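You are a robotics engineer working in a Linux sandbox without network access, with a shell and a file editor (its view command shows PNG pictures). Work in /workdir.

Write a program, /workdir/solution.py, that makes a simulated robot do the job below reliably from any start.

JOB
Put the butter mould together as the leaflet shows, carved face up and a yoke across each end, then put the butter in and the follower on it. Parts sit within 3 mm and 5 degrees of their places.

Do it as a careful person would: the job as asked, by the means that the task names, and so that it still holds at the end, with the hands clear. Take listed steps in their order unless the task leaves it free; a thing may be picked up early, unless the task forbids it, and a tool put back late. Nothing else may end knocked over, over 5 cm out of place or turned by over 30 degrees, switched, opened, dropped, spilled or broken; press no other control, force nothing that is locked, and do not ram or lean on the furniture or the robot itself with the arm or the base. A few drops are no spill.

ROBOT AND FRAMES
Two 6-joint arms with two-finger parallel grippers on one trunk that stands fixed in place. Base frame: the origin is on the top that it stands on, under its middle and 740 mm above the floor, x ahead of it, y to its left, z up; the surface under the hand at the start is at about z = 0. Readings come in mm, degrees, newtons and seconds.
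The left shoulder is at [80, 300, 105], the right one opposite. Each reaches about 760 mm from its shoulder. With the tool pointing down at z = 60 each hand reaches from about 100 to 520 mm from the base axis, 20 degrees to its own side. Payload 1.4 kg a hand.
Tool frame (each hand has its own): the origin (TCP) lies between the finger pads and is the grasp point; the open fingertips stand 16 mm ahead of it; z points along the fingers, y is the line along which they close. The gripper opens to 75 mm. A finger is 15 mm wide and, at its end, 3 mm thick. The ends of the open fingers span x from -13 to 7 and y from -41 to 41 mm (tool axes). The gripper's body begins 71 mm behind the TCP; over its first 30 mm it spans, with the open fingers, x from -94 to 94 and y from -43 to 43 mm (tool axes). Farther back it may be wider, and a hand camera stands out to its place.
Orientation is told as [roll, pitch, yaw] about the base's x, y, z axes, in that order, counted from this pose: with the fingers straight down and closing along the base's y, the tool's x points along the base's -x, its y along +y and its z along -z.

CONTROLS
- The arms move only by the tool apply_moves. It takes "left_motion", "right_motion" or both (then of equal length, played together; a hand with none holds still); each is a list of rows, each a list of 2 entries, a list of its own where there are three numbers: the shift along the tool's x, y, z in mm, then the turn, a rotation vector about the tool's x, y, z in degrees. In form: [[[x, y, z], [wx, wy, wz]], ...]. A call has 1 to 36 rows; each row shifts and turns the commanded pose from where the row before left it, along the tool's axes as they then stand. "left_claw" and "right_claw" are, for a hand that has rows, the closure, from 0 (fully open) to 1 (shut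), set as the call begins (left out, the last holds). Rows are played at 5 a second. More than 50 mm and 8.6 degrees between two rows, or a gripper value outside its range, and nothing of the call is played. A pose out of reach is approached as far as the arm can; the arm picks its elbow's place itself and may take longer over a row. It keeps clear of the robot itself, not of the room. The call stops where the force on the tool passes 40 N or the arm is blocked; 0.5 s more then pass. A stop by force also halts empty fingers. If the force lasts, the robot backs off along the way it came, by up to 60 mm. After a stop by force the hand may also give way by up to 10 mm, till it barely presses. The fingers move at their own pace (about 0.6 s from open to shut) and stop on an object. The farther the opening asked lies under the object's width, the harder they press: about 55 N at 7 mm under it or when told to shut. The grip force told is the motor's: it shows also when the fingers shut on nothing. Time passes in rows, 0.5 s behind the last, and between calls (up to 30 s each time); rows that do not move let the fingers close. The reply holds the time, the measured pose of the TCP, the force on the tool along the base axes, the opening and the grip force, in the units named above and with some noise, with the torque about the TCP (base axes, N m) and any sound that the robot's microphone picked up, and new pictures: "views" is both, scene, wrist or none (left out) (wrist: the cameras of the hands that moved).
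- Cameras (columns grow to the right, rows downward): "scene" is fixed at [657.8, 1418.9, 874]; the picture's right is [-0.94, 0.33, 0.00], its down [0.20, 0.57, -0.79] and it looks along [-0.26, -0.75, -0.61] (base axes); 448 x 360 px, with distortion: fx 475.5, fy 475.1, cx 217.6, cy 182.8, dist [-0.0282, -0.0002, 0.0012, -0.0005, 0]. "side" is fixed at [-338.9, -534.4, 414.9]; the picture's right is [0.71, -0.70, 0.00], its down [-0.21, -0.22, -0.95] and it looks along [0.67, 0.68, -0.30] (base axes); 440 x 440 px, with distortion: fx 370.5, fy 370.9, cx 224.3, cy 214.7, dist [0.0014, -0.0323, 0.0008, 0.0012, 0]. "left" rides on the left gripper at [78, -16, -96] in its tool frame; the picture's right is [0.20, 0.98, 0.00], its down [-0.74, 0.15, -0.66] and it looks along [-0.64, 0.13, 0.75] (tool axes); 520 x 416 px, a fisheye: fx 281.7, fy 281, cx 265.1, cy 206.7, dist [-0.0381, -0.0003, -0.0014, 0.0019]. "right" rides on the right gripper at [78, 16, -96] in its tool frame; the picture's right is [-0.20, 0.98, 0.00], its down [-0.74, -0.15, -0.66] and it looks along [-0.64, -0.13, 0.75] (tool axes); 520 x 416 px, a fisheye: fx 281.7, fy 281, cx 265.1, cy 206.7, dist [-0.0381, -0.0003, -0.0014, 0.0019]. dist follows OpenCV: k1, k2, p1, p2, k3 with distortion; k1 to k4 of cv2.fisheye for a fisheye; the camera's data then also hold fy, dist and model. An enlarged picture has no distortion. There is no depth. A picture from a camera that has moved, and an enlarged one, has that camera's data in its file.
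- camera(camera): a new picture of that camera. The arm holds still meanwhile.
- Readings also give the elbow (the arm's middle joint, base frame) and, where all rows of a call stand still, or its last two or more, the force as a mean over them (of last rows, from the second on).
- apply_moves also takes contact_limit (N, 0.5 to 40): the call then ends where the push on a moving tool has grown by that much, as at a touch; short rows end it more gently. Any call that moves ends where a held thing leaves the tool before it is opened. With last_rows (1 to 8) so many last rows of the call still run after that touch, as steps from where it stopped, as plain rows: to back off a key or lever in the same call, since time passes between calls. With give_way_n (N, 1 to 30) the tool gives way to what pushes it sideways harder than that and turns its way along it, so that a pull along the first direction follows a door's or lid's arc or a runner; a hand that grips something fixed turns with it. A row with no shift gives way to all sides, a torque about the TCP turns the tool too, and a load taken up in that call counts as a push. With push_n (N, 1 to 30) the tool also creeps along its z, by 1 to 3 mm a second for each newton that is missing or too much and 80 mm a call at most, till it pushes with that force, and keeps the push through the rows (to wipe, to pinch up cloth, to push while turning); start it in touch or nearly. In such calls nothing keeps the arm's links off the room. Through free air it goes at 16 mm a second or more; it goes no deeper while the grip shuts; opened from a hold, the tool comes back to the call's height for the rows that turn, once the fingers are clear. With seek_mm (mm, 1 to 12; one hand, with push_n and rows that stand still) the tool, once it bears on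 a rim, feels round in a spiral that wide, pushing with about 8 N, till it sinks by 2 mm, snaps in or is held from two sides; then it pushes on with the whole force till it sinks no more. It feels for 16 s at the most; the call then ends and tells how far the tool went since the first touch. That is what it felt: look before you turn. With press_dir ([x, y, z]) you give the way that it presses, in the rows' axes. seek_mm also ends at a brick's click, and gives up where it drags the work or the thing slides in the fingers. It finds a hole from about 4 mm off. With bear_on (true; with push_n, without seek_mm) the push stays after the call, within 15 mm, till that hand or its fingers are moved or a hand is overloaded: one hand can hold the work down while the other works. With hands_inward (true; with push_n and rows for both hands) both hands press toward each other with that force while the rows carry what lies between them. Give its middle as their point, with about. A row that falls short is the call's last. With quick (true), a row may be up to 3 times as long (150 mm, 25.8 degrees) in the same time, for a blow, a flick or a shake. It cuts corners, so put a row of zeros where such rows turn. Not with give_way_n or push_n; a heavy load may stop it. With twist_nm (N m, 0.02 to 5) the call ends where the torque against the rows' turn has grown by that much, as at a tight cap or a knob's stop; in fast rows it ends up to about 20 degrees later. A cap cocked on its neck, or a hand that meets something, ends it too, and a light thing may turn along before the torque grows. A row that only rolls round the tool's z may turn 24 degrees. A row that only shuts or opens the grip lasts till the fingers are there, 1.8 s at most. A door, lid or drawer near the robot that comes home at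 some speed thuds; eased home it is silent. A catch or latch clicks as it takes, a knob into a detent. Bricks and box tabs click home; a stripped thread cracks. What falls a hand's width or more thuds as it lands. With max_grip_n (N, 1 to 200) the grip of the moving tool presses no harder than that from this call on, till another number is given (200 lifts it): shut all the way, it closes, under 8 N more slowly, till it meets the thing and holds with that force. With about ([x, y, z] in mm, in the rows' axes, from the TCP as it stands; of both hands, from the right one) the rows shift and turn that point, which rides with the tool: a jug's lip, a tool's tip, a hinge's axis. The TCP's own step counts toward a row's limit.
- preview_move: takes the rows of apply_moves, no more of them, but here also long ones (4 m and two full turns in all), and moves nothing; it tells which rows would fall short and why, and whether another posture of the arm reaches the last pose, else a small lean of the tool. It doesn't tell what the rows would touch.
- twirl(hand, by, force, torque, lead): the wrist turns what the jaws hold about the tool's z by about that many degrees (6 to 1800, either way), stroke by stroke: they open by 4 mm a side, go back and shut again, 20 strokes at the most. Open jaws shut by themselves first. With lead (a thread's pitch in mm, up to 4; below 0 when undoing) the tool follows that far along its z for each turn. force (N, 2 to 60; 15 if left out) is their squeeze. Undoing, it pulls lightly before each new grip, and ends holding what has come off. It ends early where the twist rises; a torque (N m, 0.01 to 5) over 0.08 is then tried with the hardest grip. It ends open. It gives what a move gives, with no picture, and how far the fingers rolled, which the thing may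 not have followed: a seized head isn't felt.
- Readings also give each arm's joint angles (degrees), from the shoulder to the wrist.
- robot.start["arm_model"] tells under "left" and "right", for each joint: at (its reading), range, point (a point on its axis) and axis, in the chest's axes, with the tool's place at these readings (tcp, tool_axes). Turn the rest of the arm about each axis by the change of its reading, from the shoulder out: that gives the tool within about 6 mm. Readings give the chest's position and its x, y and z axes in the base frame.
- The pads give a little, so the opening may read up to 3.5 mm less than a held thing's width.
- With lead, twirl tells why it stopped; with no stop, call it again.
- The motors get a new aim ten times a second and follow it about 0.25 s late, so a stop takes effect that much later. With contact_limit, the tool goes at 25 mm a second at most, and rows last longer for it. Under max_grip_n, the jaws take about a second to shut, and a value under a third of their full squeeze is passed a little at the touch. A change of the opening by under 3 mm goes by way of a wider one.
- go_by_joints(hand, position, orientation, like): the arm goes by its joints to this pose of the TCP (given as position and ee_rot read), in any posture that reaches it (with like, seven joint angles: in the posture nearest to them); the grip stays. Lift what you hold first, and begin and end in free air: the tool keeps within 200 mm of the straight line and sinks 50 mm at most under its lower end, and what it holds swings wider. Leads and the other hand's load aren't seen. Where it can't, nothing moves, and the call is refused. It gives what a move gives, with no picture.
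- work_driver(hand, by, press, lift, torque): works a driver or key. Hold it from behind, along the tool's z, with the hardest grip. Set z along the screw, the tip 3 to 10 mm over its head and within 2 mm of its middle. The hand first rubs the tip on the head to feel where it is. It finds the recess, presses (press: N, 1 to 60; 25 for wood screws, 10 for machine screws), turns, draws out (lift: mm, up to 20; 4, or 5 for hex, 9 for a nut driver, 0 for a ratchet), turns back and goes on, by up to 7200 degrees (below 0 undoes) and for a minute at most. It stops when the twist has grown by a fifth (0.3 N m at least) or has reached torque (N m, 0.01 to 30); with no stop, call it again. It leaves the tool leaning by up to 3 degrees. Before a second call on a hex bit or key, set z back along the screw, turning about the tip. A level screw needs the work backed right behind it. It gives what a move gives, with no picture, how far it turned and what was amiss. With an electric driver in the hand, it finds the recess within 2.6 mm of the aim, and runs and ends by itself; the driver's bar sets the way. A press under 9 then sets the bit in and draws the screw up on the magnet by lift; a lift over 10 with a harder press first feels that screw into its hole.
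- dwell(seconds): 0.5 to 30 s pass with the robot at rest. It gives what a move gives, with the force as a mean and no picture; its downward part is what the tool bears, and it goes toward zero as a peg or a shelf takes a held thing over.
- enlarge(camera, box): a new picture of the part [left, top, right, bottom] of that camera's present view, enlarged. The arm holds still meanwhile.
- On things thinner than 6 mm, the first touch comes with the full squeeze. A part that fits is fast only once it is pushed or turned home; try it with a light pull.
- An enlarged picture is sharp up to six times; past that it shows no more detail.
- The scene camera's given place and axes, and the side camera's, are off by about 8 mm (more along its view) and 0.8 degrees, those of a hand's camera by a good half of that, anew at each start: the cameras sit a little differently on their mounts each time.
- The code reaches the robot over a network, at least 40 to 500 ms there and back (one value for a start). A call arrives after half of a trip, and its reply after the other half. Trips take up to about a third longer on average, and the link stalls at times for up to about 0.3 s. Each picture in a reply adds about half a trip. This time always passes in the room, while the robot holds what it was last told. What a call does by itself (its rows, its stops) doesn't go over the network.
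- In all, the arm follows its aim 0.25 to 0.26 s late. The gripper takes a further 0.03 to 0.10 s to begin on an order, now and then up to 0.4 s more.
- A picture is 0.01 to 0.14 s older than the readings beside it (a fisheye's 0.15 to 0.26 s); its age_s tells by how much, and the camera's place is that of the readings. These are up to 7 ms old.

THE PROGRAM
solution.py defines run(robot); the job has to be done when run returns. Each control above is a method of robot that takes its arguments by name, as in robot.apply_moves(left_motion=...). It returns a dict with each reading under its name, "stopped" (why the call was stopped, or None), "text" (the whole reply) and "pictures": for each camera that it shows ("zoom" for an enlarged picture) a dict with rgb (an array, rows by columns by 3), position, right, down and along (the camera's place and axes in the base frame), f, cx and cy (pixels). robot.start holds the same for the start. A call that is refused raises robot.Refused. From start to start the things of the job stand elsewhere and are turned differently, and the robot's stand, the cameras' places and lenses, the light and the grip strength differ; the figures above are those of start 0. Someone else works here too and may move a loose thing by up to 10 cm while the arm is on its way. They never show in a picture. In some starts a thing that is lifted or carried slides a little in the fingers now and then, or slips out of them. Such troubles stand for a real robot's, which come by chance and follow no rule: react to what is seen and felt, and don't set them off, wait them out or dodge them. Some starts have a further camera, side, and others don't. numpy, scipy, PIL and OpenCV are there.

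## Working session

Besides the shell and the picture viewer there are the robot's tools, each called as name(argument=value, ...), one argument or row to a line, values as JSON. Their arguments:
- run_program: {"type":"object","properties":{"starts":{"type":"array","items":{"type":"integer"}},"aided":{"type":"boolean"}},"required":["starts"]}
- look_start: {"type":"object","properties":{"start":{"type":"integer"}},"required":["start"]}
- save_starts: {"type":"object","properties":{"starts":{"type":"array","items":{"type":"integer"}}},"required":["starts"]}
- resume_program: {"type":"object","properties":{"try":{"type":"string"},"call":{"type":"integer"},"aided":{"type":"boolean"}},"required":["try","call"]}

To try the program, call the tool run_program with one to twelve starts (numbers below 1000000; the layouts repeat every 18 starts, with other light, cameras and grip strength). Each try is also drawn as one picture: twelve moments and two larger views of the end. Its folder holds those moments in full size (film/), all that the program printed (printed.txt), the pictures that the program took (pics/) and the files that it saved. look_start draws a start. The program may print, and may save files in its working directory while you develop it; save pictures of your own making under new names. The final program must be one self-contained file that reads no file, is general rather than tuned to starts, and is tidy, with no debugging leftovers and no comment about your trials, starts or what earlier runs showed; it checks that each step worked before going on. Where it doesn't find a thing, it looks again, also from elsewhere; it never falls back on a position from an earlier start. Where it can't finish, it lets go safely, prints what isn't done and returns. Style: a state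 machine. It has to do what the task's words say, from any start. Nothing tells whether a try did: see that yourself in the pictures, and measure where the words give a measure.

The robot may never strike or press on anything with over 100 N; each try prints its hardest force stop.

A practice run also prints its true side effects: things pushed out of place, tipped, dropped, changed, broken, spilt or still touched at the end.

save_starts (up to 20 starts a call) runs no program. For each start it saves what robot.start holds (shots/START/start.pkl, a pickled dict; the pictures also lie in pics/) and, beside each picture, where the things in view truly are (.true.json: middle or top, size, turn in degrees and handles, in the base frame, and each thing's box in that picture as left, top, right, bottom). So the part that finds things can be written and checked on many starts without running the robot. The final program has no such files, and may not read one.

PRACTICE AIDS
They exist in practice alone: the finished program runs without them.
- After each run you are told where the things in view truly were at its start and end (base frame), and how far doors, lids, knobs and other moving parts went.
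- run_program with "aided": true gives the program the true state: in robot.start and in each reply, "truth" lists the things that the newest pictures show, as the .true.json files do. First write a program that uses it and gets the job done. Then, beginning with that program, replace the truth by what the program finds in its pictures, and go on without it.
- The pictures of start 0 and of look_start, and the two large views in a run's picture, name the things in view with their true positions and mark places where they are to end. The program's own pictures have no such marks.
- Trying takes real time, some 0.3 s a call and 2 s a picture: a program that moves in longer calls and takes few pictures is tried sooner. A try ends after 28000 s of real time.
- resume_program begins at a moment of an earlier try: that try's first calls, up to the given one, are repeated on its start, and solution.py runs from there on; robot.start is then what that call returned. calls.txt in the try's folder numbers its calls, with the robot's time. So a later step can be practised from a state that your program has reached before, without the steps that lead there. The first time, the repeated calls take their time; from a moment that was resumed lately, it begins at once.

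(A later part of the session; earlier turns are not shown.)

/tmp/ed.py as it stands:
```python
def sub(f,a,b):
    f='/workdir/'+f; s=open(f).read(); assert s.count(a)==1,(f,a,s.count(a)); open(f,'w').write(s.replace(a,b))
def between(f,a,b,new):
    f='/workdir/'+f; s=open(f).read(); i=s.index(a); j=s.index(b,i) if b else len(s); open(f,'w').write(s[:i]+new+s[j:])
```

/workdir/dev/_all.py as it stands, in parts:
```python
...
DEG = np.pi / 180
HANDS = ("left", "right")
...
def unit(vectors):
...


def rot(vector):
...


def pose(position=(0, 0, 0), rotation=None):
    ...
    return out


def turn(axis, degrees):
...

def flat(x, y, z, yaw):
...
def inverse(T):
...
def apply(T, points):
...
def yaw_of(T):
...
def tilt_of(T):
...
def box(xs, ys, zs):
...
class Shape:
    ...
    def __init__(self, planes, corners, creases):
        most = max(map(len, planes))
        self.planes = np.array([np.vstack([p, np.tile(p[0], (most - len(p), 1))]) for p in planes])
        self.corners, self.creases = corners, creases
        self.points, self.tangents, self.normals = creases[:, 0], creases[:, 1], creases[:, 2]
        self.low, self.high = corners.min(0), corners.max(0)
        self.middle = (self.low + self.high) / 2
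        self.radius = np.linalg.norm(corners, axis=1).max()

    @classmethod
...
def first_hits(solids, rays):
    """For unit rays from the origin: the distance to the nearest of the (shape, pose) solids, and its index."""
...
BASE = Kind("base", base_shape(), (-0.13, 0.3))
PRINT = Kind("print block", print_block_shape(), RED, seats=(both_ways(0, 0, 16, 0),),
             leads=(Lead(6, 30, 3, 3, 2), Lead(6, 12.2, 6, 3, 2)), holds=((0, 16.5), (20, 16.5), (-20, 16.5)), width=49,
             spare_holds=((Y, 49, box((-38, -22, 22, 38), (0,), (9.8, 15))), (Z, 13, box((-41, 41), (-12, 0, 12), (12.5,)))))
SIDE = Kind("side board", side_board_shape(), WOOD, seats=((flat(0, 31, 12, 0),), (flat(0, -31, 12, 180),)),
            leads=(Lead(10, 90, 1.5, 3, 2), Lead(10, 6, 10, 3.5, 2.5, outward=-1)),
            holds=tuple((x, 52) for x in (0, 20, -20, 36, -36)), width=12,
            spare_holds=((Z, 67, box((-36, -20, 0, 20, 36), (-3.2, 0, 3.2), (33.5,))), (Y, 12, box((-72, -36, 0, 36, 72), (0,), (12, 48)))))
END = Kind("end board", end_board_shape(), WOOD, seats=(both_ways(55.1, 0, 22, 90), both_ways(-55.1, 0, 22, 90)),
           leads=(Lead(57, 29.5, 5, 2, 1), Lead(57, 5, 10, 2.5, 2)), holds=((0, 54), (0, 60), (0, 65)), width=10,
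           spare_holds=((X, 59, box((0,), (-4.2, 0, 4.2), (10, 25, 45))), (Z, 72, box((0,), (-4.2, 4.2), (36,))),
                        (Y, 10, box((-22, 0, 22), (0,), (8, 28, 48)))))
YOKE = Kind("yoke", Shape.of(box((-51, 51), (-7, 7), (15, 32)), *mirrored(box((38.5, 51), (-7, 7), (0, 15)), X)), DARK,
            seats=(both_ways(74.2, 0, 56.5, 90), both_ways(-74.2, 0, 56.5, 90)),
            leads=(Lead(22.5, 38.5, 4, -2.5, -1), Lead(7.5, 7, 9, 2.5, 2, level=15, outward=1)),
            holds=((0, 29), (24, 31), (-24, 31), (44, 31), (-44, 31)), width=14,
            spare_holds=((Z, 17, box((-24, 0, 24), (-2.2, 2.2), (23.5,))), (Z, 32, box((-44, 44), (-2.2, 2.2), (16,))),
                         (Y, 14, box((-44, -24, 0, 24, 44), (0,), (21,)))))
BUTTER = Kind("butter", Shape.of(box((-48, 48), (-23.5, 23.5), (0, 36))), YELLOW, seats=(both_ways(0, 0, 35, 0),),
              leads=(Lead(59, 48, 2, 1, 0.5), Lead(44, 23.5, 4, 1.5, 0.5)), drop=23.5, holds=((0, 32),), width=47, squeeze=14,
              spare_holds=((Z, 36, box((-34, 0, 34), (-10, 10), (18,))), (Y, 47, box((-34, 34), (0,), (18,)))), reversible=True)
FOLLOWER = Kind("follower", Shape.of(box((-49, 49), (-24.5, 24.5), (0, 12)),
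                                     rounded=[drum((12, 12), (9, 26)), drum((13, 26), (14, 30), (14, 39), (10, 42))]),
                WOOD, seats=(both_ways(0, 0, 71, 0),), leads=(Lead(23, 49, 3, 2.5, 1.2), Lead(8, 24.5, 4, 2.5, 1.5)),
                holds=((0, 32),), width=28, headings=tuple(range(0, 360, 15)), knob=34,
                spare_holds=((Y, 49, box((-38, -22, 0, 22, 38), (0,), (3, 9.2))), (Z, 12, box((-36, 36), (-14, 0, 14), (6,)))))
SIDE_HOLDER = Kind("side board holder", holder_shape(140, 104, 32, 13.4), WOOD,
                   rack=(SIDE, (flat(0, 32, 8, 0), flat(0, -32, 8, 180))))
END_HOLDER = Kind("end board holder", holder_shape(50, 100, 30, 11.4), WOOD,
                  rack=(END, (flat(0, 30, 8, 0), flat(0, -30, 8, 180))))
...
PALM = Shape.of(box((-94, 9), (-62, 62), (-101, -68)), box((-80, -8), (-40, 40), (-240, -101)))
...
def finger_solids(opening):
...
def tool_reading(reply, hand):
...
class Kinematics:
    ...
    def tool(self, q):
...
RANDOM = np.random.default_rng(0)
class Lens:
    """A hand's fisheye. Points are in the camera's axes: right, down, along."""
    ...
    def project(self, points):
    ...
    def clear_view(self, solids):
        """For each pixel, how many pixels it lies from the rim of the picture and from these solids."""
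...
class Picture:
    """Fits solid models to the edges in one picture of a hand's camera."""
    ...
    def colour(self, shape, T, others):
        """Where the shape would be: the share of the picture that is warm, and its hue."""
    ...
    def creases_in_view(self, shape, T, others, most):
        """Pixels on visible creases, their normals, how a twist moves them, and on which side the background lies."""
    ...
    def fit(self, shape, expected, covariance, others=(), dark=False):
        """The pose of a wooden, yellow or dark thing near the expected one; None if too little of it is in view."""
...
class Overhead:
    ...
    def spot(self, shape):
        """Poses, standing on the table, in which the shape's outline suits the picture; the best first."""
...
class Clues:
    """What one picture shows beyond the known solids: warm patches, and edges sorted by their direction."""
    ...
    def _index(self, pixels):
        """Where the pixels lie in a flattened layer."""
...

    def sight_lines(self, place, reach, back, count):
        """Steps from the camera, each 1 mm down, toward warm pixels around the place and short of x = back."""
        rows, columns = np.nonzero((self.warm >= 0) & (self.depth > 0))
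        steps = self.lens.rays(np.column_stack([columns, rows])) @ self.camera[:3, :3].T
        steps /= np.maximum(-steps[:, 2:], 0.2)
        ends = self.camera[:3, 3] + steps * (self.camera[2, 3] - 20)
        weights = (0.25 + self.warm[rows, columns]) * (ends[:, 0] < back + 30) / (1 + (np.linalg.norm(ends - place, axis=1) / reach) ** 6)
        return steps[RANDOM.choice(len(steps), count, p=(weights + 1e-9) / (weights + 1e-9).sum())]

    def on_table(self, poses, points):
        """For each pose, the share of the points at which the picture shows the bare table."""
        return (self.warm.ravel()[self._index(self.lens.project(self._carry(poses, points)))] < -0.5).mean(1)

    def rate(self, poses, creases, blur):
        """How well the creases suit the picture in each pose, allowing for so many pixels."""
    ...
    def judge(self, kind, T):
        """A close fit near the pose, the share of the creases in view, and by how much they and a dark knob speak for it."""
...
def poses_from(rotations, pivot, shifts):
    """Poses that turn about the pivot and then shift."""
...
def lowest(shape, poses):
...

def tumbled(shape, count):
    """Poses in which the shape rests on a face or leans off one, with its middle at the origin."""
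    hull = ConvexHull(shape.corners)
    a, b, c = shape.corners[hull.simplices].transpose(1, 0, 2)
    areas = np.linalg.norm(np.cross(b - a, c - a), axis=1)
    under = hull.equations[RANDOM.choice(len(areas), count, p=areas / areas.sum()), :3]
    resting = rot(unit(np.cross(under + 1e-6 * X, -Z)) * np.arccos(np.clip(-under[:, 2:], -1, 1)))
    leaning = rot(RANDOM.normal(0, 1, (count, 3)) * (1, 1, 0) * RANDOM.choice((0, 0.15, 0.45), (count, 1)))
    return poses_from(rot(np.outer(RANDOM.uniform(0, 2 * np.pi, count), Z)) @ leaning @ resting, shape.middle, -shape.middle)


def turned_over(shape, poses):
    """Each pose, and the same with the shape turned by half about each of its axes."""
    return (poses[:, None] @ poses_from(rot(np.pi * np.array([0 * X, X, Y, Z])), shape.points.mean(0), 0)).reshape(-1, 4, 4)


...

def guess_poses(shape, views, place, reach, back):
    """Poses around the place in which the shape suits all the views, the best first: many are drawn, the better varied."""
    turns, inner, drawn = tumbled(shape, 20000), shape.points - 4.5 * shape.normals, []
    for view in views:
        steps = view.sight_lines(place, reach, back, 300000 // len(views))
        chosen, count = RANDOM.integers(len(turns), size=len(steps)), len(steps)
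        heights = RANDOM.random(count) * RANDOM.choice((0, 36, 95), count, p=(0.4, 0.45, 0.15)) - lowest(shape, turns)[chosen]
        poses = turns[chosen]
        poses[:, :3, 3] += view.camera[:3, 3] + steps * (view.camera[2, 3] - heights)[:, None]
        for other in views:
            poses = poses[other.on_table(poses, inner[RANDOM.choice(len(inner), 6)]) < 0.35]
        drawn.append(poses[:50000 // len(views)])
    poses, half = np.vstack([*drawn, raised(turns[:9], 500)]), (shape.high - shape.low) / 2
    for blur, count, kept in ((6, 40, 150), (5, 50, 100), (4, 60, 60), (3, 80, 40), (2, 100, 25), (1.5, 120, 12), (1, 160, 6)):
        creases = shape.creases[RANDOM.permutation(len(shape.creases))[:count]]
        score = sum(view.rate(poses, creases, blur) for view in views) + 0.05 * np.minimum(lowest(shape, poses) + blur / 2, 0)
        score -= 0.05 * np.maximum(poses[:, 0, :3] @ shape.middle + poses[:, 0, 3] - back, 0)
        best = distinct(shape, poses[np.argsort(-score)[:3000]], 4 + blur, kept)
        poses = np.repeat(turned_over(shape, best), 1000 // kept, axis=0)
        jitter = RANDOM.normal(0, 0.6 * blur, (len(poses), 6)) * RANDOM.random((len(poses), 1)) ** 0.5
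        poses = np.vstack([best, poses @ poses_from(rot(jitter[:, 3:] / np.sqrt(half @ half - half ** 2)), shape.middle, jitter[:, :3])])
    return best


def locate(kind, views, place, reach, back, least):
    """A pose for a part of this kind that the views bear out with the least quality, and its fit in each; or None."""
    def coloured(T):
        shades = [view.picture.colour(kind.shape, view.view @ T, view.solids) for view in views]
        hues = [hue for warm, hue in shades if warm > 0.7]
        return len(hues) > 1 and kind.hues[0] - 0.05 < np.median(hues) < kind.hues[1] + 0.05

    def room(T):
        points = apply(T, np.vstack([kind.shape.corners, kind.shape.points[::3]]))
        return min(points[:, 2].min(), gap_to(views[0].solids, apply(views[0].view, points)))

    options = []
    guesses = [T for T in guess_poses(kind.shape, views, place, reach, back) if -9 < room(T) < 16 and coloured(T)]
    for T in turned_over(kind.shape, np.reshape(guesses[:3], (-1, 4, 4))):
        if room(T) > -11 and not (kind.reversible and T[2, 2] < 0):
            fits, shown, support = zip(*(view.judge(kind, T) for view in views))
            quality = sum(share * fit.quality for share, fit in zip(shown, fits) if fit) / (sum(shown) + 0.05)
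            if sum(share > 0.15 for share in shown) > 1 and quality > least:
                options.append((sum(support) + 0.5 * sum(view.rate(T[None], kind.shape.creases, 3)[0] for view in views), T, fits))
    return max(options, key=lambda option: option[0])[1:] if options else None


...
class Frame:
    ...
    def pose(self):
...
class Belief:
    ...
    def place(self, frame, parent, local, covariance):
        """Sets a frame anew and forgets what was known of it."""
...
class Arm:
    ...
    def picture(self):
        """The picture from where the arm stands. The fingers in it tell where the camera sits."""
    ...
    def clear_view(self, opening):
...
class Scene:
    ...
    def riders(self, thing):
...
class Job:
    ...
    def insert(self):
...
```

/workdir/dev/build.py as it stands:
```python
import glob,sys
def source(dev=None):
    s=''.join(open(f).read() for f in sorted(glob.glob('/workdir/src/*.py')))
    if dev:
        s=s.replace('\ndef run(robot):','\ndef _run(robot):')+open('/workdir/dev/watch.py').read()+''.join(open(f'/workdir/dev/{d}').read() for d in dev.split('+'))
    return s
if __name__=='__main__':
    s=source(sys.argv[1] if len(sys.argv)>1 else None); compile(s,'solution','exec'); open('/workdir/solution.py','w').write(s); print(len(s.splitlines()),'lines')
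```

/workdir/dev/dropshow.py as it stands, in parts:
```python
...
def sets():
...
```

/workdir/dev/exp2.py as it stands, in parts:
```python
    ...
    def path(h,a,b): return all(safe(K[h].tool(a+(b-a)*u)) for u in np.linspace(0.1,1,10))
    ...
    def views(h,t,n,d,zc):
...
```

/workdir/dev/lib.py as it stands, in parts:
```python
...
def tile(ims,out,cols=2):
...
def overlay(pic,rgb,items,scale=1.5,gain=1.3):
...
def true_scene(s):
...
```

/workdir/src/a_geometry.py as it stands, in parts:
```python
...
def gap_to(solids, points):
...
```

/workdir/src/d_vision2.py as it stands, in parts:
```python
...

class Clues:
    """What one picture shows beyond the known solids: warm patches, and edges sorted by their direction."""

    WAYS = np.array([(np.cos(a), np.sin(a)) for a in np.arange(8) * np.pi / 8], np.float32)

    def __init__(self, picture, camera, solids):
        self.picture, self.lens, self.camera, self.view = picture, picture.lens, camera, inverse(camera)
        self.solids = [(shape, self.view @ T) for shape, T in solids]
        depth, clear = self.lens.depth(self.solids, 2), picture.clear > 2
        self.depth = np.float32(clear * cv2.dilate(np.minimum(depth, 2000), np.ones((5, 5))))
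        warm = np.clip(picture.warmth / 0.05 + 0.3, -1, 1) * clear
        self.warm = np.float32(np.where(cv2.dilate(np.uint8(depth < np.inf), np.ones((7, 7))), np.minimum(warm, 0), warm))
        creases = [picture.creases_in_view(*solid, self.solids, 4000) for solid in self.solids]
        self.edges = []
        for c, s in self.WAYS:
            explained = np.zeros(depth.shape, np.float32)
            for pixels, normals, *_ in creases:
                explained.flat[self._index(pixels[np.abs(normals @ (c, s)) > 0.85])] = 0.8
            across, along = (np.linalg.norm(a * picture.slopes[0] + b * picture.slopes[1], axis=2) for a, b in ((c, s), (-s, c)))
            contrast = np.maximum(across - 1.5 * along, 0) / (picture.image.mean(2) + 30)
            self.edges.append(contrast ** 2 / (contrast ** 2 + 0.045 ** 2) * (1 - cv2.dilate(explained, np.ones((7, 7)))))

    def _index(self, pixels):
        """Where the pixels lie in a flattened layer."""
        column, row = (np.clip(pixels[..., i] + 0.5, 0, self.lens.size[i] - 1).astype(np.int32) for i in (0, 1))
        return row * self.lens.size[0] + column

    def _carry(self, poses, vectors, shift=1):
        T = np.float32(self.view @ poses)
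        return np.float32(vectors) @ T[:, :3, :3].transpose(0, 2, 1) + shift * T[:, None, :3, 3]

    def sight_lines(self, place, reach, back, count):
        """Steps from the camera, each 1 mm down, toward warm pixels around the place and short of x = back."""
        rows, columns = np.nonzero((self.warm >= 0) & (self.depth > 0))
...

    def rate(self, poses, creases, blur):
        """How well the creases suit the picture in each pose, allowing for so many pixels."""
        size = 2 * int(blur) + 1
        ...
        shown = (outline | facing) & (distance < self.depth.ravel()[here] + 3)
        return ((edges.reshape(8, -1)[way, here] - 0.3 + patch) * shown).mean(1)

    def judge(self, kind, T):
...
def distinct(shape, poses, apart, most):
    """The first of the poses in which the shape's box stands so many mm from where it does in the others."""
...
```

```bash
cd /workdir; cat > dev/sets.py <<'E'
"""the picture sets that find_fallen has seen; sets.py run index... shows them"""
from lib import *
KINDS={k.name:k for k in (BASE,PRINT,SIDE,END,YOKE,BUTTER,FOLLOWER,SIDE_HOLDER,END_HOLDER)}
TN={'side board':'side board','end board':'end board','yoke':'dark yoke','butter':'block of cold butter','follower':'follower with a knob','print block':'carved print block'}
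def load(run):
    return pickle.load(open(glob.glob(f'/workdir/runs/{run}*')[-1]+'/fallen.pkl','rb'))
def pictures(s):
    out=[]
    for rgb,f,c,b,clear,cam in s['snaps']:
        L=Lens.__new__(Lens); L.focal,L.centre,L.bend,L.size=f,c,b,rgb.shape[1::-1]
        blur=cv2.GaussianBlur; first=[1]
        def once(im,k,sg):
            if first: first.pop(); return im
            return blur(im,k,sg)
        cv2.GaussianBlur=once; p=Picture(rgb,L,np.float32(clear)); cv2.GaussianBlur=blur
        out.append((p,cam))
    return out
def solids(s): return [(KINDS[n].shape,T) for n,T in s['solids']]
def crop(rgb,px,r,size):
    im=cv2.getRectSubPix(np.clip(rgb*1.3,0,255).astype(np.uint8),(2*r,2*r),tuple(map(float,px))); return cv2.resize(im,(size,size),interpolation=cv2.INTER_CUBIC)
if __name__=='__main__':
    ims=[]
    for a in sys.argv[1:]:
        run,i=a.split(':'); s=load(run)[int(i)]; print(a,s['kind'],s['n'],s['place'])
        for p,cam in pictures(s)[:5]:
            ims.append(crop(p.image,p.lens.project(apply(inverse(cam),s['place']*(1,1,0))),125,280))
        ims+=[np.zeros((280,280,3),np.uint8)]*(-len(ims)%5)
    tile(ims,'/tmp/show.png',5)
E
timeout 200 python3 dev/sets.py 013_start206:4 013_start207:2 013_start209:2 013_start208:3
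```

```text
013_start206:4 print block 5 [287.62   5.72 122.85]
013_start207:2 side board 5 [452.77 240.88 146.65]
013_start209:2 side board 5 [386.88 188.76 151.62]
013_start208:3 side board 4 [373.56 189.96 176.36]
```

View /tmp/show.png

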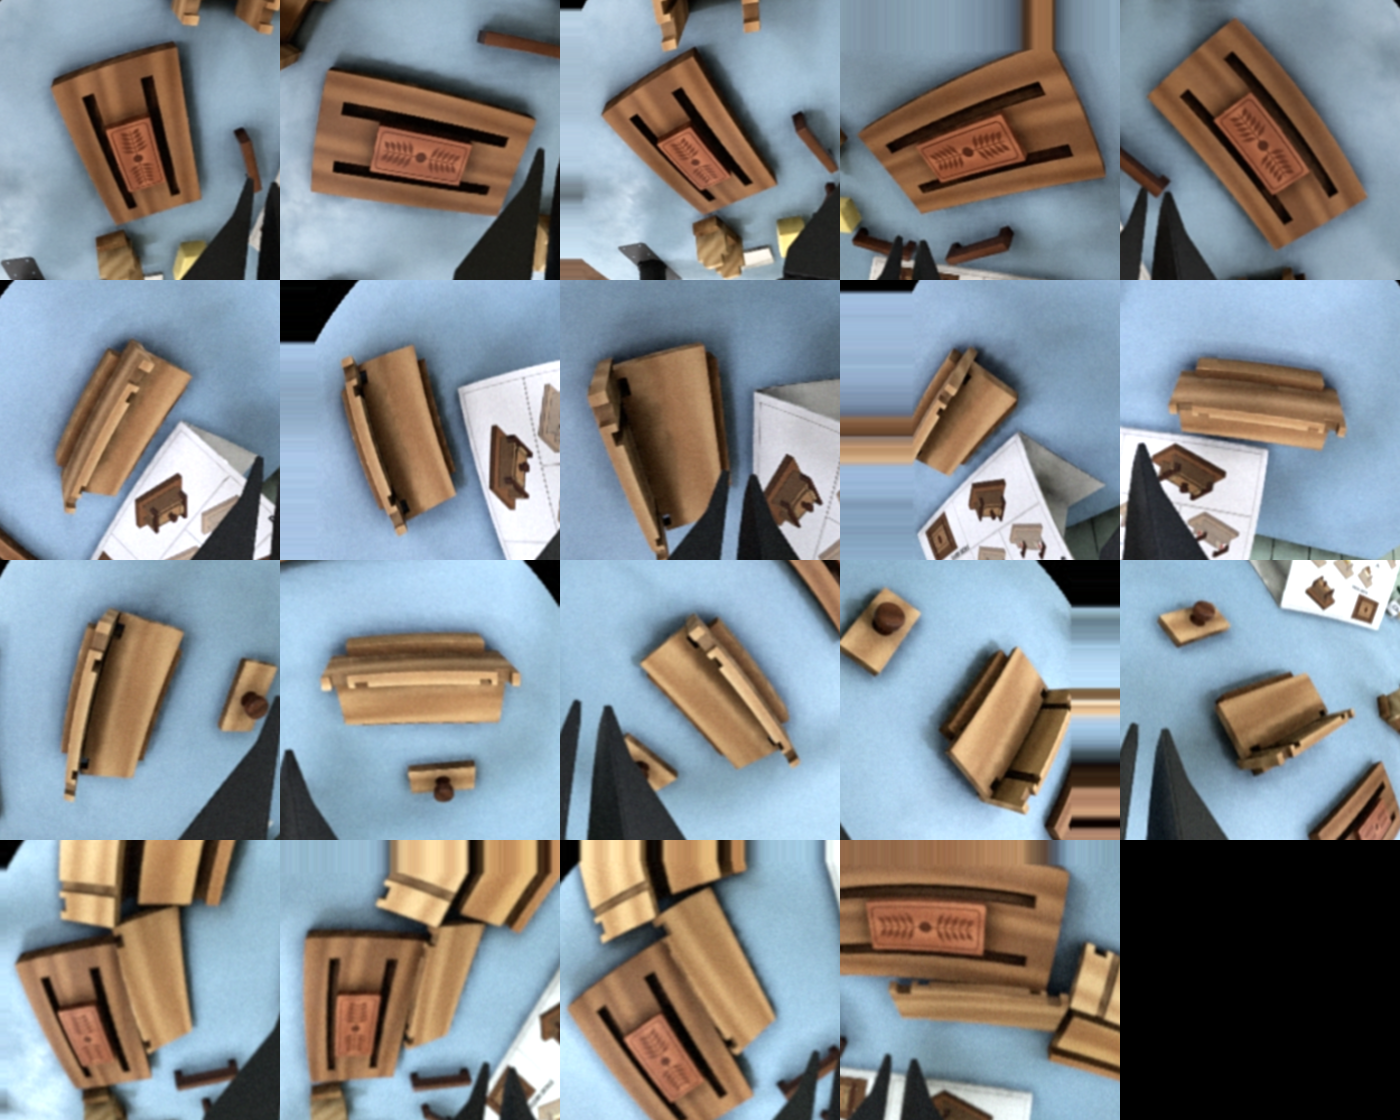

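```bash
cd /workdir; cat > dev/mkbench.py <<'E'
"""collects the picture sets of fallen parts in dev/bench.pkl"""
from sets import *
import dropshow
B=[]; F=pickle.load(open('/workdir/dev/found.pkl','rb')); S=dropshow.sets()
def tool_near(log,place):
    best=None
    for n,k,r in log[1:]:
        for h in HANDS:
            if k.get(h+'_claw',1)<1 and len(k.get(h+'_motion',[]))<=3 and 'max_grip_n' not in k and h+'_position' in r:
                d=np.linalg.norm(np.array(r[h+'_position'][:2])-place[:2])
                if best is None or d<best[0]: best=d,tool_reading(r,h)
    return best
for i,s in enumerate(S):
    log=pickle.load(open(f"/workdir/runs/{s['run']}/log.pkl",'rb')); d,tool=tool_near(log,s['place'])
    before=[(S[j]['kind'],T) for j,T in F.items() if j<i and S[j]['run']==s['run'] and T is not None]; snaps=[]
    for v in s['views'][:5]:
        L=Lens(s['start']['pictures'][v['hand']]); t=inverse(v['mount'])
        pic=Picture(v['rgb'],L,L.clear_view([(sh,t@T) for sh,T in [*finger_solids(v['opening']),(PALM,np.eye(4))]]))
        snaps.append((np.uint8(pic.image+.5),L.focal,L.centre,L.bend,np.uint8(np.minimum(pic.clear,255)),v['camera']))
    tr=[t for v in s['views'] for t in v['truth'] if t['name']==TN[s['kind']]]
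    B.append(dict(name=f"{s['run'][-3:]}",kind=s['kind'],place=s['place'],heading=np.arctan2(tool[1,1],tool[0,1])/DEG-90,solids=s['views'][0]['solids']+before,snaps=snaps,truth=tr,d=d))
for run,i in (('013_start206',1),('013_start206',4),('013_start207',2),('013_start208',1),('013_start208',3),('013_start209',2)):
    s=load(run)[i]; log=pickle.load(open(f"/workdir/runs/{run}/log.pkl",'rb'))
    c=s['call']
    while log[c][1].get('max_grip_n') is None: c-=1
    h='left' if 'left_motion' in log[c][1] else 'right'; tool=tool_reading(log[c][2],h)
    tr=[t for n,k,r in log[c:s['call']+1] for t in r.get('truth') or [] if t['name']==TN[s['kind']] and r.get('pictures')]
    B.append(dict(s,name=run[-3:],heading=np.arctan2(tool[1,1],tool[0,1])/DEG-90,truth=tr,d=0))
for i,b in enumerate(B):
    c=[t for t in b['truth'] if not any(n==b['kind'] and np.linalg.norm(apply(T,KINDS[n].shape.middle)-t['centre'])<14 for n,T in b['solids'])] or b['truth']
    t=b['true']=min(c,key=lambda t:np.linalg.norm(np.array(t['centre'][:2])-b['place'][:2])); del b['truth']
    print(i,b['name'],b['kind'],len(b['snaps']),'d %.0f'%b['d'],'moved %.0f'%np.linalg.norm(np.array(t['centre'][:2])-b['place'][:2]),'z',t['centre'][2],'tilt',t.get('tilt'),'turn %.0f'%((t['yaw']+(90 if t['size'][1]>t['size'][0] else 0)-b['heading']+90)%180-90))
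pickle.dump(B,open('/workdir/dev/bench.pkl','wb'))
E
cd dev; timeout 500 python3 mkbench.py
```

```text
0 200 yoke 4 d 18 moved 9 z 16.0 tilt 0 turn -19
1 200 yoke 4 d 9 moved 11 z 7.0 tilt 90 turn 9
2 200 butter 4 d 20 moved 12 z 18.0 tilt 0 turn -4
3 200 follower 4 d 36 moved 3 z 21.0 tilt 0 turn 6
4 201 side board 4 d 19 moved 41 z 28.0 tilt 90 turn -2
5 201 side board 4 d 22 moved 58 z 24.0 tilt 105 turn 26
6 201 end board 4 d 43 moved 7 z 58.0 tilt 0 turn 6
7 201 end board 4 d 38 moved 8 z 36.0 tilt 0 turn 6
8 201 yoke 4 d 20 moved 8 z 7.0 tilt 90 turn -21
9 201 yoke 4 d 5 moved 3 z 38.0 tilt 0 turn 3
10 201 butter 4 d 12 moved 10 z 23.0 tilt 6 turn 2
11 201 follower 4 d 2 moved 4 z 55.0 tilt 0 turn 81
12 202 side board 4 d 16 moved 20 z 24.0 tilt 90 turn 15
13 202 side board 4 d 33 moved 60 z 6.0 tilt 90 turn 15
14 202 end board 4 d 31 moved 32 z 5.0 tilt 90 turn 3
15 202 end board 4 d 34 moved 243 z 5.0 tilt 90 turn 3
16 202 yoke 4 d 39 moved 1 z 16.0 tilt 0 turn -3
17 202 yoke 4 d 18 moved 36 z 13.0 tilt 90 turn 69
18 202 butter 4 d 5 moved 21 z 52.0 tilt 0 turn 12
19 202 follower 4 d 6 moved 11 z 21.0 tilt 0 turn -6
20 203 side board 4 d 37 moved 45 z 52.0 tilt 35 turn 3
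21 204 yoke 4 d 2 moved 69 z 7.0 tilt 90 turn 1
22 204 yoke 4 d 5 moved 161 z 7.0 tilt 90 turn -5
23 204 butter 4 d 28 moved 155 z 24.0 tilt 90 turn 68
24 204 follower 4 d 15 moved 5 z 21.0 tilt 0 turn -5
25 205 side board 4 d 22 moved 27 z 28.0 tilt 90 turn 20
26 206 print block 4 d 0 moved 6 z 32.0 tilt 0 turn -32
27 206 print block 5 d 0 moved 6 z 25.0 tilt 0 turn -2
28 207 side board 5 d 0 moved 31 z 28.0 tilt 90 turn -8
29 208 side board 4 d 0 moved 47 z 19.0 tilt 113 turn -2
30 208 side board 4 d 0 moved 20 z 18.0 tilt 68 turn 3
31 209 side board 5 d 0 moved 26 z 28.0 tilt 90 turn -3
```

```bash
cd /workdir; cp -r src /tmp/src_v13; cat > /tmp/e1.py <<'E'
import sys; sys.path.insert(0,'/tmp')
from ed import *
f='src/d_vision2.py'
between(f,"    def sight_lines(","    def on_table(",'''    def warm_at(self, points):
        return self.warm.ravel()[self._index(self.lens.project(apply(self.view, points)))]

''')
between(f,"def tumbled(","def turned_over(",'''class Relief:
    """How high the known solids stand over the table around a place."""

    CELL, HALF = 2, 200

    def __init__(self, solids, place):
        self.corner, eye = np.float32(place[:2] - self.CELL * self.HALF), np.append(place[:2], 20000)
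        self.cells = box(*(start + self.CELL * np.arange(2 * self.HALF) for start in self.corner), (0,))
        rays = unit(self.cells - eye)
        depth = first_hits([(shape, pose(-eye) @ T) for shape, T in solids], rays)[0]
        heights = np.float32(np.maximum(eye[2] + depth * rays[:, 2], 0)).reshape(2 * self.HALF, -1)
        self.heights = cv2.erode(heights, np.ones((3, 3))).ravel()

    def gaps(self, poses, points):
        """How high each point is above what lies under it, in each pose."""
        poses = np.float32(poses)
        x, y, z = (poses[:, :3, :3] @ np.float32(points.T) + poses[:, :3, 3:]).transpose(1, 0, 2)
        row, column = (np.clip((at - start) / self.CELL + 0.5, 0, 2 * self.HALF - 1).astype(np.int32) for at, start in zip((x, y), self.corner))
        return z - self.heights[row * 2 * self.HALF + column]

    def tumble(self, shape, poses):
        """Lowers the shape from each pose and lets it tip about what it touches, its middle staying over the same spot."""
        points, half = shape.hull_points, (shape.high - shape.low) / 2
        best, least = poses.copy(), np.full(len(poses), np.inf)
        for step in (14, 12, 10, 8, 6, 5, 4, 3, 2, 1.5, 1, 0.7, 0):
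            gaps = self.gaps(poses, points)
            poses[:, 2, 3] -= gaps.min(1)
            height = poses[:, 2, :3] @ shape.middle + poses[:, 2, 3]
            best[height < least], least = poses[height < least], np.minimum(least, height)
            lever = np.cross(points[gaps.argmin(1)] - shape.middle, poses[:, 2, :3])
            spin = lever / (half @ half - half ** 2)
            spin *= step / (np.sqrt((spin * lever).sum(1, keepdims=True)) + 0.1)
            poses = poses @ poses_from(rot(spin), shape.middle, 0)
        return best


''')
between(f,"def guess_poses(","    for blur, count",'''def guess_poses(kind, views, relief, last, reach, hints):
    """Poses in which a part that fell from the last one suits all the views, the best first: many are drawn, the better varied."""
    shape, count = kind.shape, 40000
    half = (shape.high - shape.low) / 2
    warm = np.array([view.warm_at(relief.cells + np.outer(relief.heights + half.min(), Z)) for view in views])
    distance = np.linalg.norm(relief.cells[:, :2] - last[:2, 3], axis=1)
    weights = (warm.min(0) > -0.5) * (1 + 6 * warm.mean(0).clip(0)) / (1 + (distance / reach) ** 4) * (distance < 330) + 1e-9
    spots = relief.cells[RANDOM.choice(len(weights), count, p=weights / weights.sum())]
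    faces = rot(np.pi / 2 * np.array([0 * X, 2 * X, X, -X, Y, -Y]))
    odds = (1 / half[[2, 2, 1, 1, 0, 0]]) ** 2 + np.eye(6)[0] / half.min() ** 2 / 2
    headings = yaw_of(last) * DEG + RANDOM.normal(0, 1, count) * RANDOM.choice((0.3, 3), count) + np.pi * RANDOM.integers(2, size=count)
    turns = rot(np.outer(headings, Z)) @ faces[RANDOM.choice(6, count, p=odds / odds.sum())]
    poses = np.vstack([relief.tumble(shape, poses_from(turns, shape.middle, spots - shape.middle)), np.reshape(hints, (-1, 4, 4))])
''')
sub(f,'''        score = sum(view.rate(poses, creases, blur) for view in views) + 0.05 * np.minimum(lowest(shape, poses) + blur / 2, 0)
        score -= 0.05 * np.maximum(poses[:, 0, :3] @ shape.middle + poses[:, 0, 3] - back, 0)
''','''        afloat = np.abs(relief.gaps(poses, shape.hull_points).min(1)).clip(1 + blur / 2, 12)
        score = sum(view.rate(poses, creases, blur) for view in views) - 0.02 * afloat
''')
sub(f,"def locate(kind, views, place, reach, back, least):","def locate(kind, views, last, reach, back, hints, least):")
sub(f,"    guesses = [T for T in guess_poses(kind.shape, views, place, reach, back) if -9 < room(T) < 16 and coloured(T)]",
"""    relief = Relief([(shape, views[0].camera @ T) for shape, T in views[0].solids], last[:3, 3])
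    guesses = [T for T in guess_poses(kind, views, relief, last, reach, hints) if -9 < room(T) < 16 and coloured(T)]""")
sub('src/a_geometry.py',"        self.middle = (self.low + self.high) / 2\n","        self.middle = (self.low + self.high) / 2\n        self.hull_points = np.vstack([corners[ConvexHull(corners).vertices], self.points[::8]])\n")
E
python3 /tmp/e1.py; cat > dev/bench.py <<'E'
from sets import *
import _all
from multiprocessing import Pool
B=pickle.load(open('/workdir/dev/bench.pkl','rb')); ARG=list(map(int,sys.argv[1:])); NV=int(os.environ.get('NV',4))
def go(i):
    s=B[i]; kind=KINDS[s['kind']]; sh=kind.shape; t0=time.process_time(); V=[Clues(p,c,solids(s)) for p,c in pictures(s)[:NV]]; t=s['true']
    G=_all.guess_poses; gs=[]; _all.guess_poses=lambda *a:gs.append(G(*a)) or gs[0]
    base=[T for n,T in s['solids'] if n=='base']; hints=[b@g for b in base for gg in kind.seats for g in gg]
    r=locate(kind,V,flat(*s['place'],s['heading']),float(os.environ.get('R',70)),520,hints,.7); t2=time.process_time(); _all.guess_poses=G
    err=lambda T:np.linalg.norm(apply(T,sh.middle)-t['centre'])
    out='%d %s %.0fs '%(i,s['kind'],t2-t0); good=r and err(r[0])<11 and abs(tilt_of(r[0])-t['tilt'])<12
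    if r:
        T,fits=r; out+='err %.0f tilt %.0f/%.0f q '%(err(T),tilt_of(T),t['tilt'])+' '.join('%.2f'%f.quality if f else '-' for f in fits)
        k=int(np.argmax([f.quality*len(V[j].picture.creases_in_view(sh,f.pose,[],4000)[0]) if f else 0 for j,f in enumerate(fits)])); v=V[k]; Tc=fits[k].pose
    else: out+='none'; v=V[0]; Tc=v.view@gs[0][0]
    im=crop(overlay(v.picture,v.picture.image,[(sh,Tc)],1,.8),v.lens.project(apply(Tc,sh.middle)),90,200)
    if not good: out+='  BAD guesses '+str([(int(err(T)),*np.round([sum(v.rate(T[None],sh.creases,1)[0] for v in V),np.median([v.picture.colour(sh,v.view@T,v.solids)[1] for v in V])],2).tolist()) for T in gs[0][:4]])
    if not good or ARG: print(out,flush=True)
    cv2.putText(im,f"{i}",(3,14),0,.5,(255,255,0),1); return im,r and r[0],good,t2-t0
if __name__=='__main__':
    I=ARG or range(len(B)); R=Pool(2).map(go,I,1); tile([r[0] for r in R],'/tmp/show.png',7); print(sum(bool(r[2]) for r in R),'of',len(R),'mean %.1fs'%np.mean([r[3] for r in R]))
    try: F=pickle.load(open('/workdir/dev/bfound.pkl','rb'))
    except Exception: F={}
    F.update({i:r[1] for i,r in zip(I,R) if r[2]}); pickle.dump(F,open('/workdir/dev/bfound.pkl','wb'))
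E
cd dev; timeout 560 python3 bench.py
```

```text
9 yoke 23s none  BAD guesses [(222, 1.3899999856948853, -0.009999999776482582), (219, 1.3700000047683716, -0.009999999776482582), (222, 1.3300000429153442, -0.009999999776482582), (224, 1.3300000429153442, -0.019999999552965164)]
11 follower 28s none  BAD guesses [(30, 1.909999966621399, -0.019999999552965164), (31, 1.8200000524520874, -0.019999999552965164), (29, 1.8300000429153442, -0.019999999552965164), (4, 1.8700000047683716, -0.019999999552965164)]
20 side board 30s none  BAD guesses [(44, 0.8700000047683716, -0.05000000074505806), (28, 0.9700000286102295, -0.03999999910593033), (33, 0.9200000166893005, -0.03999999910593033), (29, 0.8700000047683716, -0.03999999910593033)]
25 side board 32s none  BAD guesses [(61, 1.9299999475479126, -0.009999999776482582), (59, 1.840000033378601, -0.0), (61, 1.6200000047683716, -0.009999999776482582), (63, 1.590000033378601, -0.009999999776482582)]
27 print block 23s none  BAD guesses [(276, 0.93, 0.02), (276, 0.96, 0.03), (279, 0.94, 0.02), (275, 0.92, 0.03)]
28 side board 40s none  BAD guesses [(137, 0.4000000059604645, 0.05999999865889549), (170, 0.46000000834465027, 0.05999999865889549), (167, 0.47999998927116394, 0.05999999865889549), (120, 0.36000001430511475, 0.05999999865889549)]
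26 of 32 mean 25.7s
```

```bash
cd /workdir/dev; cat > /tmp/t.py <<'E'
import sys; sys.path.insert(0,'/workdir/dev'); sys.argv=sys.argv[:1]
from bench import *
ims=[]
for i in (27,28):
    s=B[i]; kind=KINDS[s['kind']]; sh=kind.shape; V=[Clues(p,c,solids(s)) for p,c in pictures(s)[:4]]; print([n for n,_ in s['solids']])
    if i==27: T=[T for n,T in s['solids'] if n=='base'][0]@kind.seats[0][0]
    else: T=flat(*s['true']['centre'],s['true']['yaw'])@turn(X,-90)@pose(-sh.middle)
    for b in (6,3,1): print(i,b,np.array([v.rate(T[None],sh.creases,b)[0] for v in V]))
    for v in V:
        f,shown,sup=v.judge(kind,T); print(f.quality,shown,sup,tw(inverse(v.view@T)@f.pose),v.picture.colour(sh,f.pose,v.solids))
        ims.append(crop(overlay(v.picture,v.picture.image,[(sh,v.view@T)]+v.solids,1,.8),v.lens.project(apply(v.view@T,sh.middle)),100,340))
tile(ims,'/tmp/show.png',4)
E
timeout 200 python3 /tmp/t.py
```

```text
['base', 'side board holder', 'side board', 'side board', 'end board holder', 'end board', 'end board', 'follower', 'butter', 'yoke', 'yoke']
27 6 [0.35 0.39 0.3  0.39]
27 3 [0.21 0.26 0.17 0.26]
27 1 [0.06 0.13 0.07 0.11]
0.942 0.5686059275521405 0.5026476399560921 [ 0.51  0.17 -1.94  0.28 -0.24 -0.42] (np.float64(1.0), np.float32(0.22082488))
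0.892 0.6081229418221734 0.476768386388584 [-0.29  0.65 -0.7   1.47  0.2  -0.53] (np.float64(1.0), np.float32(0.25786912))
0.858 0.6245883644346871 0.447205268935236 [-3.05 -1.33  3.17 -5.66  1.04 -1.2 ] (np.float64(1.0), np.float32(0.24995457))
0.894 0.5982436882546652 0.4714160263446762 [ 0.04 -0.31 -0.64 -1.39 -0.19 -0.56] (np.float64(1.0), np.float32(0.21867952))
['base', 'side board holder', 'side board', 'end board holder', 'end board', 'end board', 'print block', 'follower', 'butter', 'yoke', 'yoke']
28 6 [0.11 0.27 0.18 0.12]
28 3 [ 0.06  0.15  0.13 -0.  ]
28 1 [ 0.03  0.02  0.06 -0.04]
0.4785714285714286 0.41370106761565834 -0.017730045754956767 [ 0.41  3.44  4.51 -1.74  2.1  -2.56] (np.float64(1.0), np.float32(-0.018764457))
0.368 0.5462633451957295 -0.1442135231316726 [ 1.31 -1.34  2.94  2.59 -1.19  5.22] (np.float64(0.9973333333333333), np.float32(-0.035774663))
0.52 0.4919928825622776 0.01967971530249112 [ 0.86  0.54  1.7   0.33  0.4  -0.24] (np.float64(0.9935691318327974), np.float32(-0.047571223))
0.44468085106382976 0.46708185053380785 -0.051677140910123445 [-0.29  0.8   0.91 -0.04 -0.17  0.27] (np.float64(1.0), np.float32(-0.02447636))
```

View /tmp/show.png

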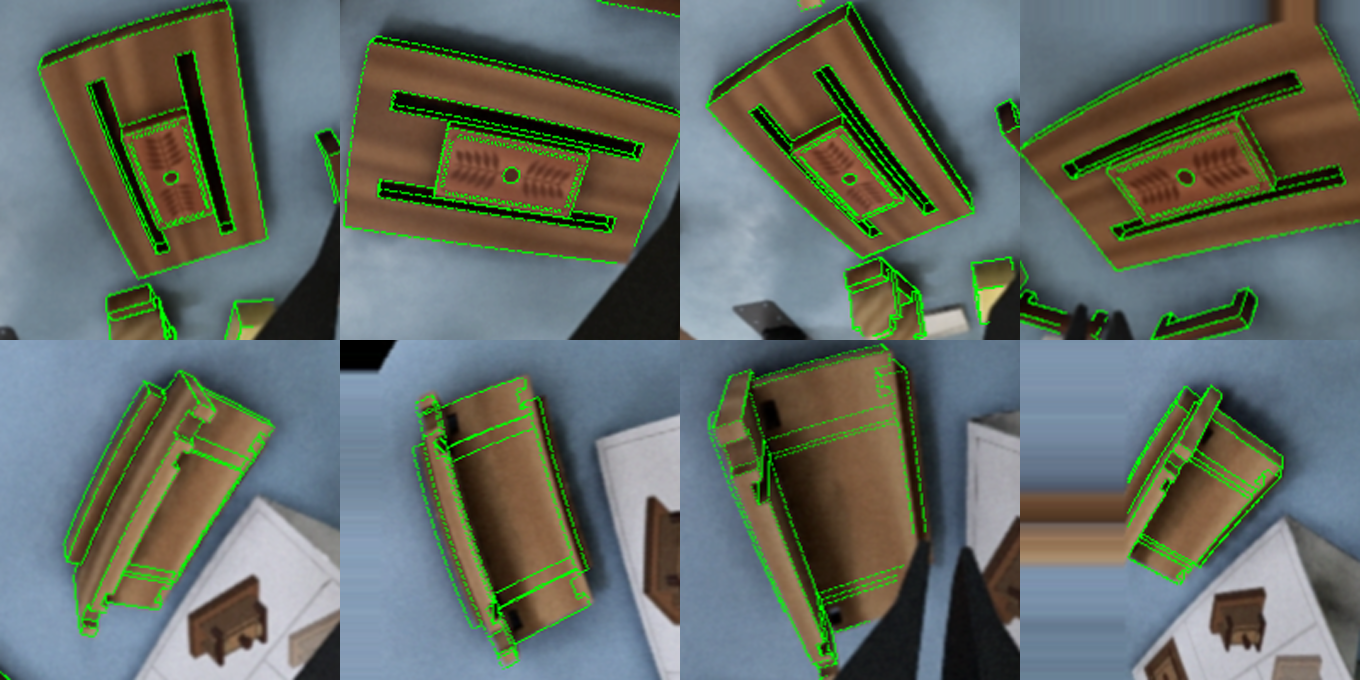

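```bash
cd /workdir; cat > /tmp/e2.py <<'E'
import sys; sys.path.insert(0,'/tmp')
from ed import *
f='src/d_vision2.py'
between(f,"class Clues:","    def _index(",'''class Clues:
    """What one picture shows beyond the known solids: patches that are warm or hide their creases, and edges by direction."""

    WAYS = np.array([(np.cos(a), np.sin(a)) for a in np.arange(8) * np.pi / 8], np.float32)

    def __init__(self, picture, camera, solids):
        self.picture, self.lens, self.camera, self.view = picture, picture.lens, camera, inverse(camera)
        self.solids = [(shape, self.view @ T) for shape, T in solids]
        depth, clear = self.lens.depth(self.solids, 2), picture.clear > 2
        self.depth = np.float32(clear * cv2.dilate(np.minimum(depth, 2000), np.ones((5, 5))))
        creases = [picture.creases_in_view(*solid, self.solids, 4000) for solid in self.solids]
        self.edges, expected, missed = [], 0, 0
        for c, s in self.WAYS:
            known = np.zeros(depth.shape, np.float32)
            for pixels, normals, *_ in creases:
                known.flat[self._index(pixels[np.abs(normals @ (c, s)) > 0.85])] = 1
            across, along = (np.linalg.norm(a * picture.slopes[0] + b * picture.slopes[1], axis=2) for a, b in ((c, s), (-s, c)))
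            contrast = np.maximum(across - 1.5 * along, 0) / (picture.image.mean(2) + 30)
            edges = contrast ** 2 / (contrast ** 2 + 0.045 ** 2)
            self.edges.append(edges * (1 - 0.7 * cv2.dilate(known, np.ones((7, 7)))))
            expected, missed = expected + known, missed + known * (cv2.dilate(edges, np.ones((3, 3))) < 0.2)
        hidden = cv2.GaussianBlur(np.float32(2 * missed - 0.8 * expected), (0, 0), 4) / (cv2.GaussianBlur(expected, (0, 0), 4) + 0.04)
        warm = np.clip(picture.warmth / 0.05 + 0.3, -1, 1) * clear
        self.warm = np.float32(np.where(cv2.dilate(np.uint8(depth < np.inf), np.ones((7, 7))), np.minimum(warm, hidden.clip(-0.2)), warm))

''')
between(f,"    def on_table(","    def rate(","")
sub(f,'''        return ((edges.reshape(8, -1)[way, here] - 0.3 + patch) * shown).mean(1)
''','''        inside = self._carry(poses, RANDOM.normal(0, 1, (len(creases) // 3, 1)).clip(-1, 1) * 0 + creases[::3, 0][:len(creases) // 3] * 0 + inner)
        area = warm[self._index(self.lens.project(inside))].mean(1)
        return ((edges.reshape(8, -1)[way, here] - 0.3 + patch) * shown).mean(1) + 0.25 * area
''')
sub(f,"        inside = self._carry(poses, RANDOM.normal(0, 1, (len(creases) // 3, 1)).clip(-1, 1) * 0 + creases[::3, 0][:len(creases) // 3] * 0 + inner)\n        area = warm[self._index(self.lens.project(inside))].mean(1)\n","        area = warm[self._index(self.lens.project(self._carry(poses, inner)))].mean(1)\n")
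sub(f,"    def rate(self, poses, creases, blur):\n        \"\"\"How well the creases suit the picture in each pose, allowing for so many pixels.\"\"\"","    def rate(self, poses, creases, inner, blur):\n        \"\"\"How well a part's creases and inner points suit the picture in each pose, allowing for so many pixels.\"\"\"")
between(f,"def guess_poses(",None,'''def inner_points(shape):
    points = RANDOM.uniform(shape.low, shape.high, (600, 3))
    return points[shape.distance(points) < -2]


def guess_poses(kind, views, relief, last, reach, back):
    """Poses in which a part that fell from the last one suits all the views, the best first: many are drawn, the better varied."""
    shape, count = kind.shape, 20000
    half, inner = (shape.high - shape.low) / 2, inner_points(shape)
    points = relief.cells + np.outer(relief.heights + half.min(), Z)
    warm, distance = np.array([view.warm_at(points) for view in views]), np.linalg.norm(points[:, :2] - last[:2, 3], axis=1)
    weights = (warm.min(0) > -0.5) * (points[:, 0] < back) * (1 + 6 * warm.mean(0).clip(0)) / (1 + (distance / reach) ** 4) + 1e-12
    spots = relief.cells[RANDOM.choice(len(weights), count, p=weights / weights.sum())]
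    faces = rot(np.pi / 2 * np.array([0 * X, 2 * X, X, -X, Y, -Y]))
    odds = 1 / half[[2, 2, 1, 1, 0, 0]] ** 2 + np.eye(6)[0] / half.min() ** 2 / 2
    headings = yaw_of(last) * DEG + RANDOM.normal(0, 1, count) * RANDOM.choice((0.3, 3), count) + np.pi * RANDOM.integers(2, size=count)
    turns = rot(np.outer(headings, Z)) @ faces[RANDOM.choice(6, count, p=odds / odds.sum())]
    poses = relief.tumble(shape, poses_from(turns, shape.middle, spots - shape.middle))
    for blur, count, kept in ((6, 40, 150), (5, 50, 100), (4, 60, 60), (3, 80, 40), (2, 100, 25), (1.5, 120, 12), (1, 160, 6)):
        creases = shape.creases[RANDOM.permutation(len(shape.creases))[:count]]
        afloat = np.abs(relief.gaps(poses, shape.hull_points).min(1)).clip(1 + blur / 2, 12)
        away = np.linalg.norm(poses[:, :2, 3] - last[:2, 3], axis=1) / reach
        score = sum(view.rate(poses, creases, inner[:count // 2], blur) for view in views) - 0.02 * afloat - 0.06 * away
        best = distinct(shape, poses[np.argsort(-score)[:3000]], 4 + blur, kept)
        poses = np.repeat(turned_over(shape, best), 800 // kept, axis=0)
        jitter = RANDOM.normal(0, 0.6 * blur, (len(poses), 6)) * RANDOM.random((len(poses), 1)) ** 0.5
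        poses = np.vstack([best, poses @ poses_from(rot(jitter[:, 3:] / np.sqrt(half @ half - half ** 2)), shape.middle, jitter[:, :3])])
    return best


def locate(kind, views, last, reach, back, hints, least):
    """A pose for a fallen part of this kind that the views bear out with the least quality, and its fit in each; or None."""
    def coloured(T):
        shades = [view.picture.colour(kind.shape, view.view @ T, view.solids) for view in views]
        hues = [hue for warm, hue in shades if warm > 0.7]
        return len(hues) > 1 and kind.hues[0] - 0.05 < np.median(hues) < kind.hues[1] + 0.05

    def room(T):
        points = apply(T, kind.shape.hull_points)
        return min(points[:, 2].min(), gap_to(views[0].solids, apply(views[0].view, points)))

    relief, options = Relief([(shape, views[0].camera @ T) for shape, T in views[0].solids], last[:3, 3]), []
    guesses = [T for T in guess_poses(kind, views, relief, last, reach, back) if -9 < room(T) < 16 and coloured(T)]
    for T in [*turned_over(kind.shape, np.reshape(guesses[:3], (-1, 4, 4))), *filter(coloured, hints)]:
        if room(T) > -11 and not (kind.reversible and T[2, 2] < 0):
            fits, shown, support = zip(*(view.judge(kind, T) for view in views))
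            quality = sum(share * fit.quality for share, fit in zip(shown, fits) if fit) / (sum(shown) + 0.05)
            if sum(share > 0.15 for share in shown) > 1 and quality > least:
                rating = sum(view.rate(T[None], kind.shape.creases, inner_points(kind.shape), 3)[0] for view in views)
                options.append((sum(support) + 0.5 * rating, T, fits))
    return max(options, key=lambda option: option[0])[1:] if options else None
''')
sub('src/a_geometry.py',"self.points[::8]])","self.points[::max(len(creases) // 70, 1)]])")
sub('dev/bench.py',"sum(v.rate(T[None],sh.creases,1)[0] for v in V)","float(sum(v.rate(T[None],sh.creases,inner_points(sh),1)[0] for v in V))")
sub('dev/bench.py',"np.median([v.picture.colour(sh,v.view@T,v.solids)[1] for v in V])","float(np.median([v.picture.colour(sh,v.view@T,v.solids)[1] for v in V]))")
sub('dev/bench.py',"for gg in kind.seats for g in gg]","for gg in kind.seats for g in gg[:1] if not any(n==s['kind'] and np.linalg.norm((b@g-T)[:3,3])<9 for n,T in s['solids'])]")
E
python3 /tmp/e2.py; cd dev; cat > /tmp/t.py <<'E'
import sys; sys.path.insert(0,'/workdir/dev'); sys.argv=sys.argv[:1]
from bench import *
for i in (9,11,20,25): print(i,[n for n,_ in B[i]['solids']])
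for i,j in ((9,8),(11,10)):
    have=[n for n,_ in B[i]['solids']]
    B[i]['solids']+=[(n,T) for n,T in B[j]['solids'] if n not in have and n in('base','print block')]
for i in (20,25):
    sc=true_scene(int(B[i]['name'])); have=[n for n,_ in B[i]['solids']]
    if 'side board holder' not in have:
        h=sc.things[1]; r=min(sc.riders(h),key=lambda r:-np.linalg.norm(r.pose()[:2,3]-B[i]['place'][:2])); B[i]['solids']+=[('side board holder',h.pose()),('side board',r.pose())]
for i in (9,11,20,25): print(i,[n for n,_ in B[i]['solids']])
pickle.dump(B,open('/workdir/dev/bench.pkl','wb'))
E
timeout 100 python3 /tmp/t.py | tail -4; timeout 400 python3 bench.py 9 11 20 25 27 28 31 4
```

```text
9 ['base', 'print block', 'follower', 'butter', 'side board', 'side board', 'end board', 'yoke']
11 ['side board', 'side board', 'end board', 'yoke', 'butter', 'base', 'print block']
20 ['base', 'end board holder', 'end board', 'end board', 'print block', 'follower', 'butter', 'yoke', 'yoke', 'side board holder', 'side board']
25 ['base', 'end board holder', 'end board', 'end board', 'print block', 'follower', 'butter', 'yoke', 'yoke', 'side board holder', 'side board']
9 yoke 13s none  BAD guesses [(217, 2.16, -0.01), (215, 2.14, -0.02), (222, 2.08, -0.01), (224, 2.02, -0.02)]
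11 follower 15s err 4 tilt 5/0 q 0.75 0.94 0.94 0.91
20 side board 13s err 11 tilt 39/35 q 0.77 0.79 0.67 0.77
25 side board 12s none  BAD guesses [(79, 0.95, -0.0), (82, 0.94, -0.0), (82, 0.88, 0.0), (80, 0.84, -0.0)]
27 print block 8s err 1 tilt 0/0 q 0.94 0.89 0.84 0.89
28 side board 12s none  BAD guesses [(132, 1.26, 0.07), (131, 1.28, 0.07), (132, 1.22, 0.07), (113, 1.04, 0.06)]
31 side board 13s err 2 tilt 82/90 q 0.78 0.98 0.89 0.88
4 side board 13s err 3 tilt 88/90 q 0.91 0.81 0.91 0.89
5 of 8 mean 12.6s
```

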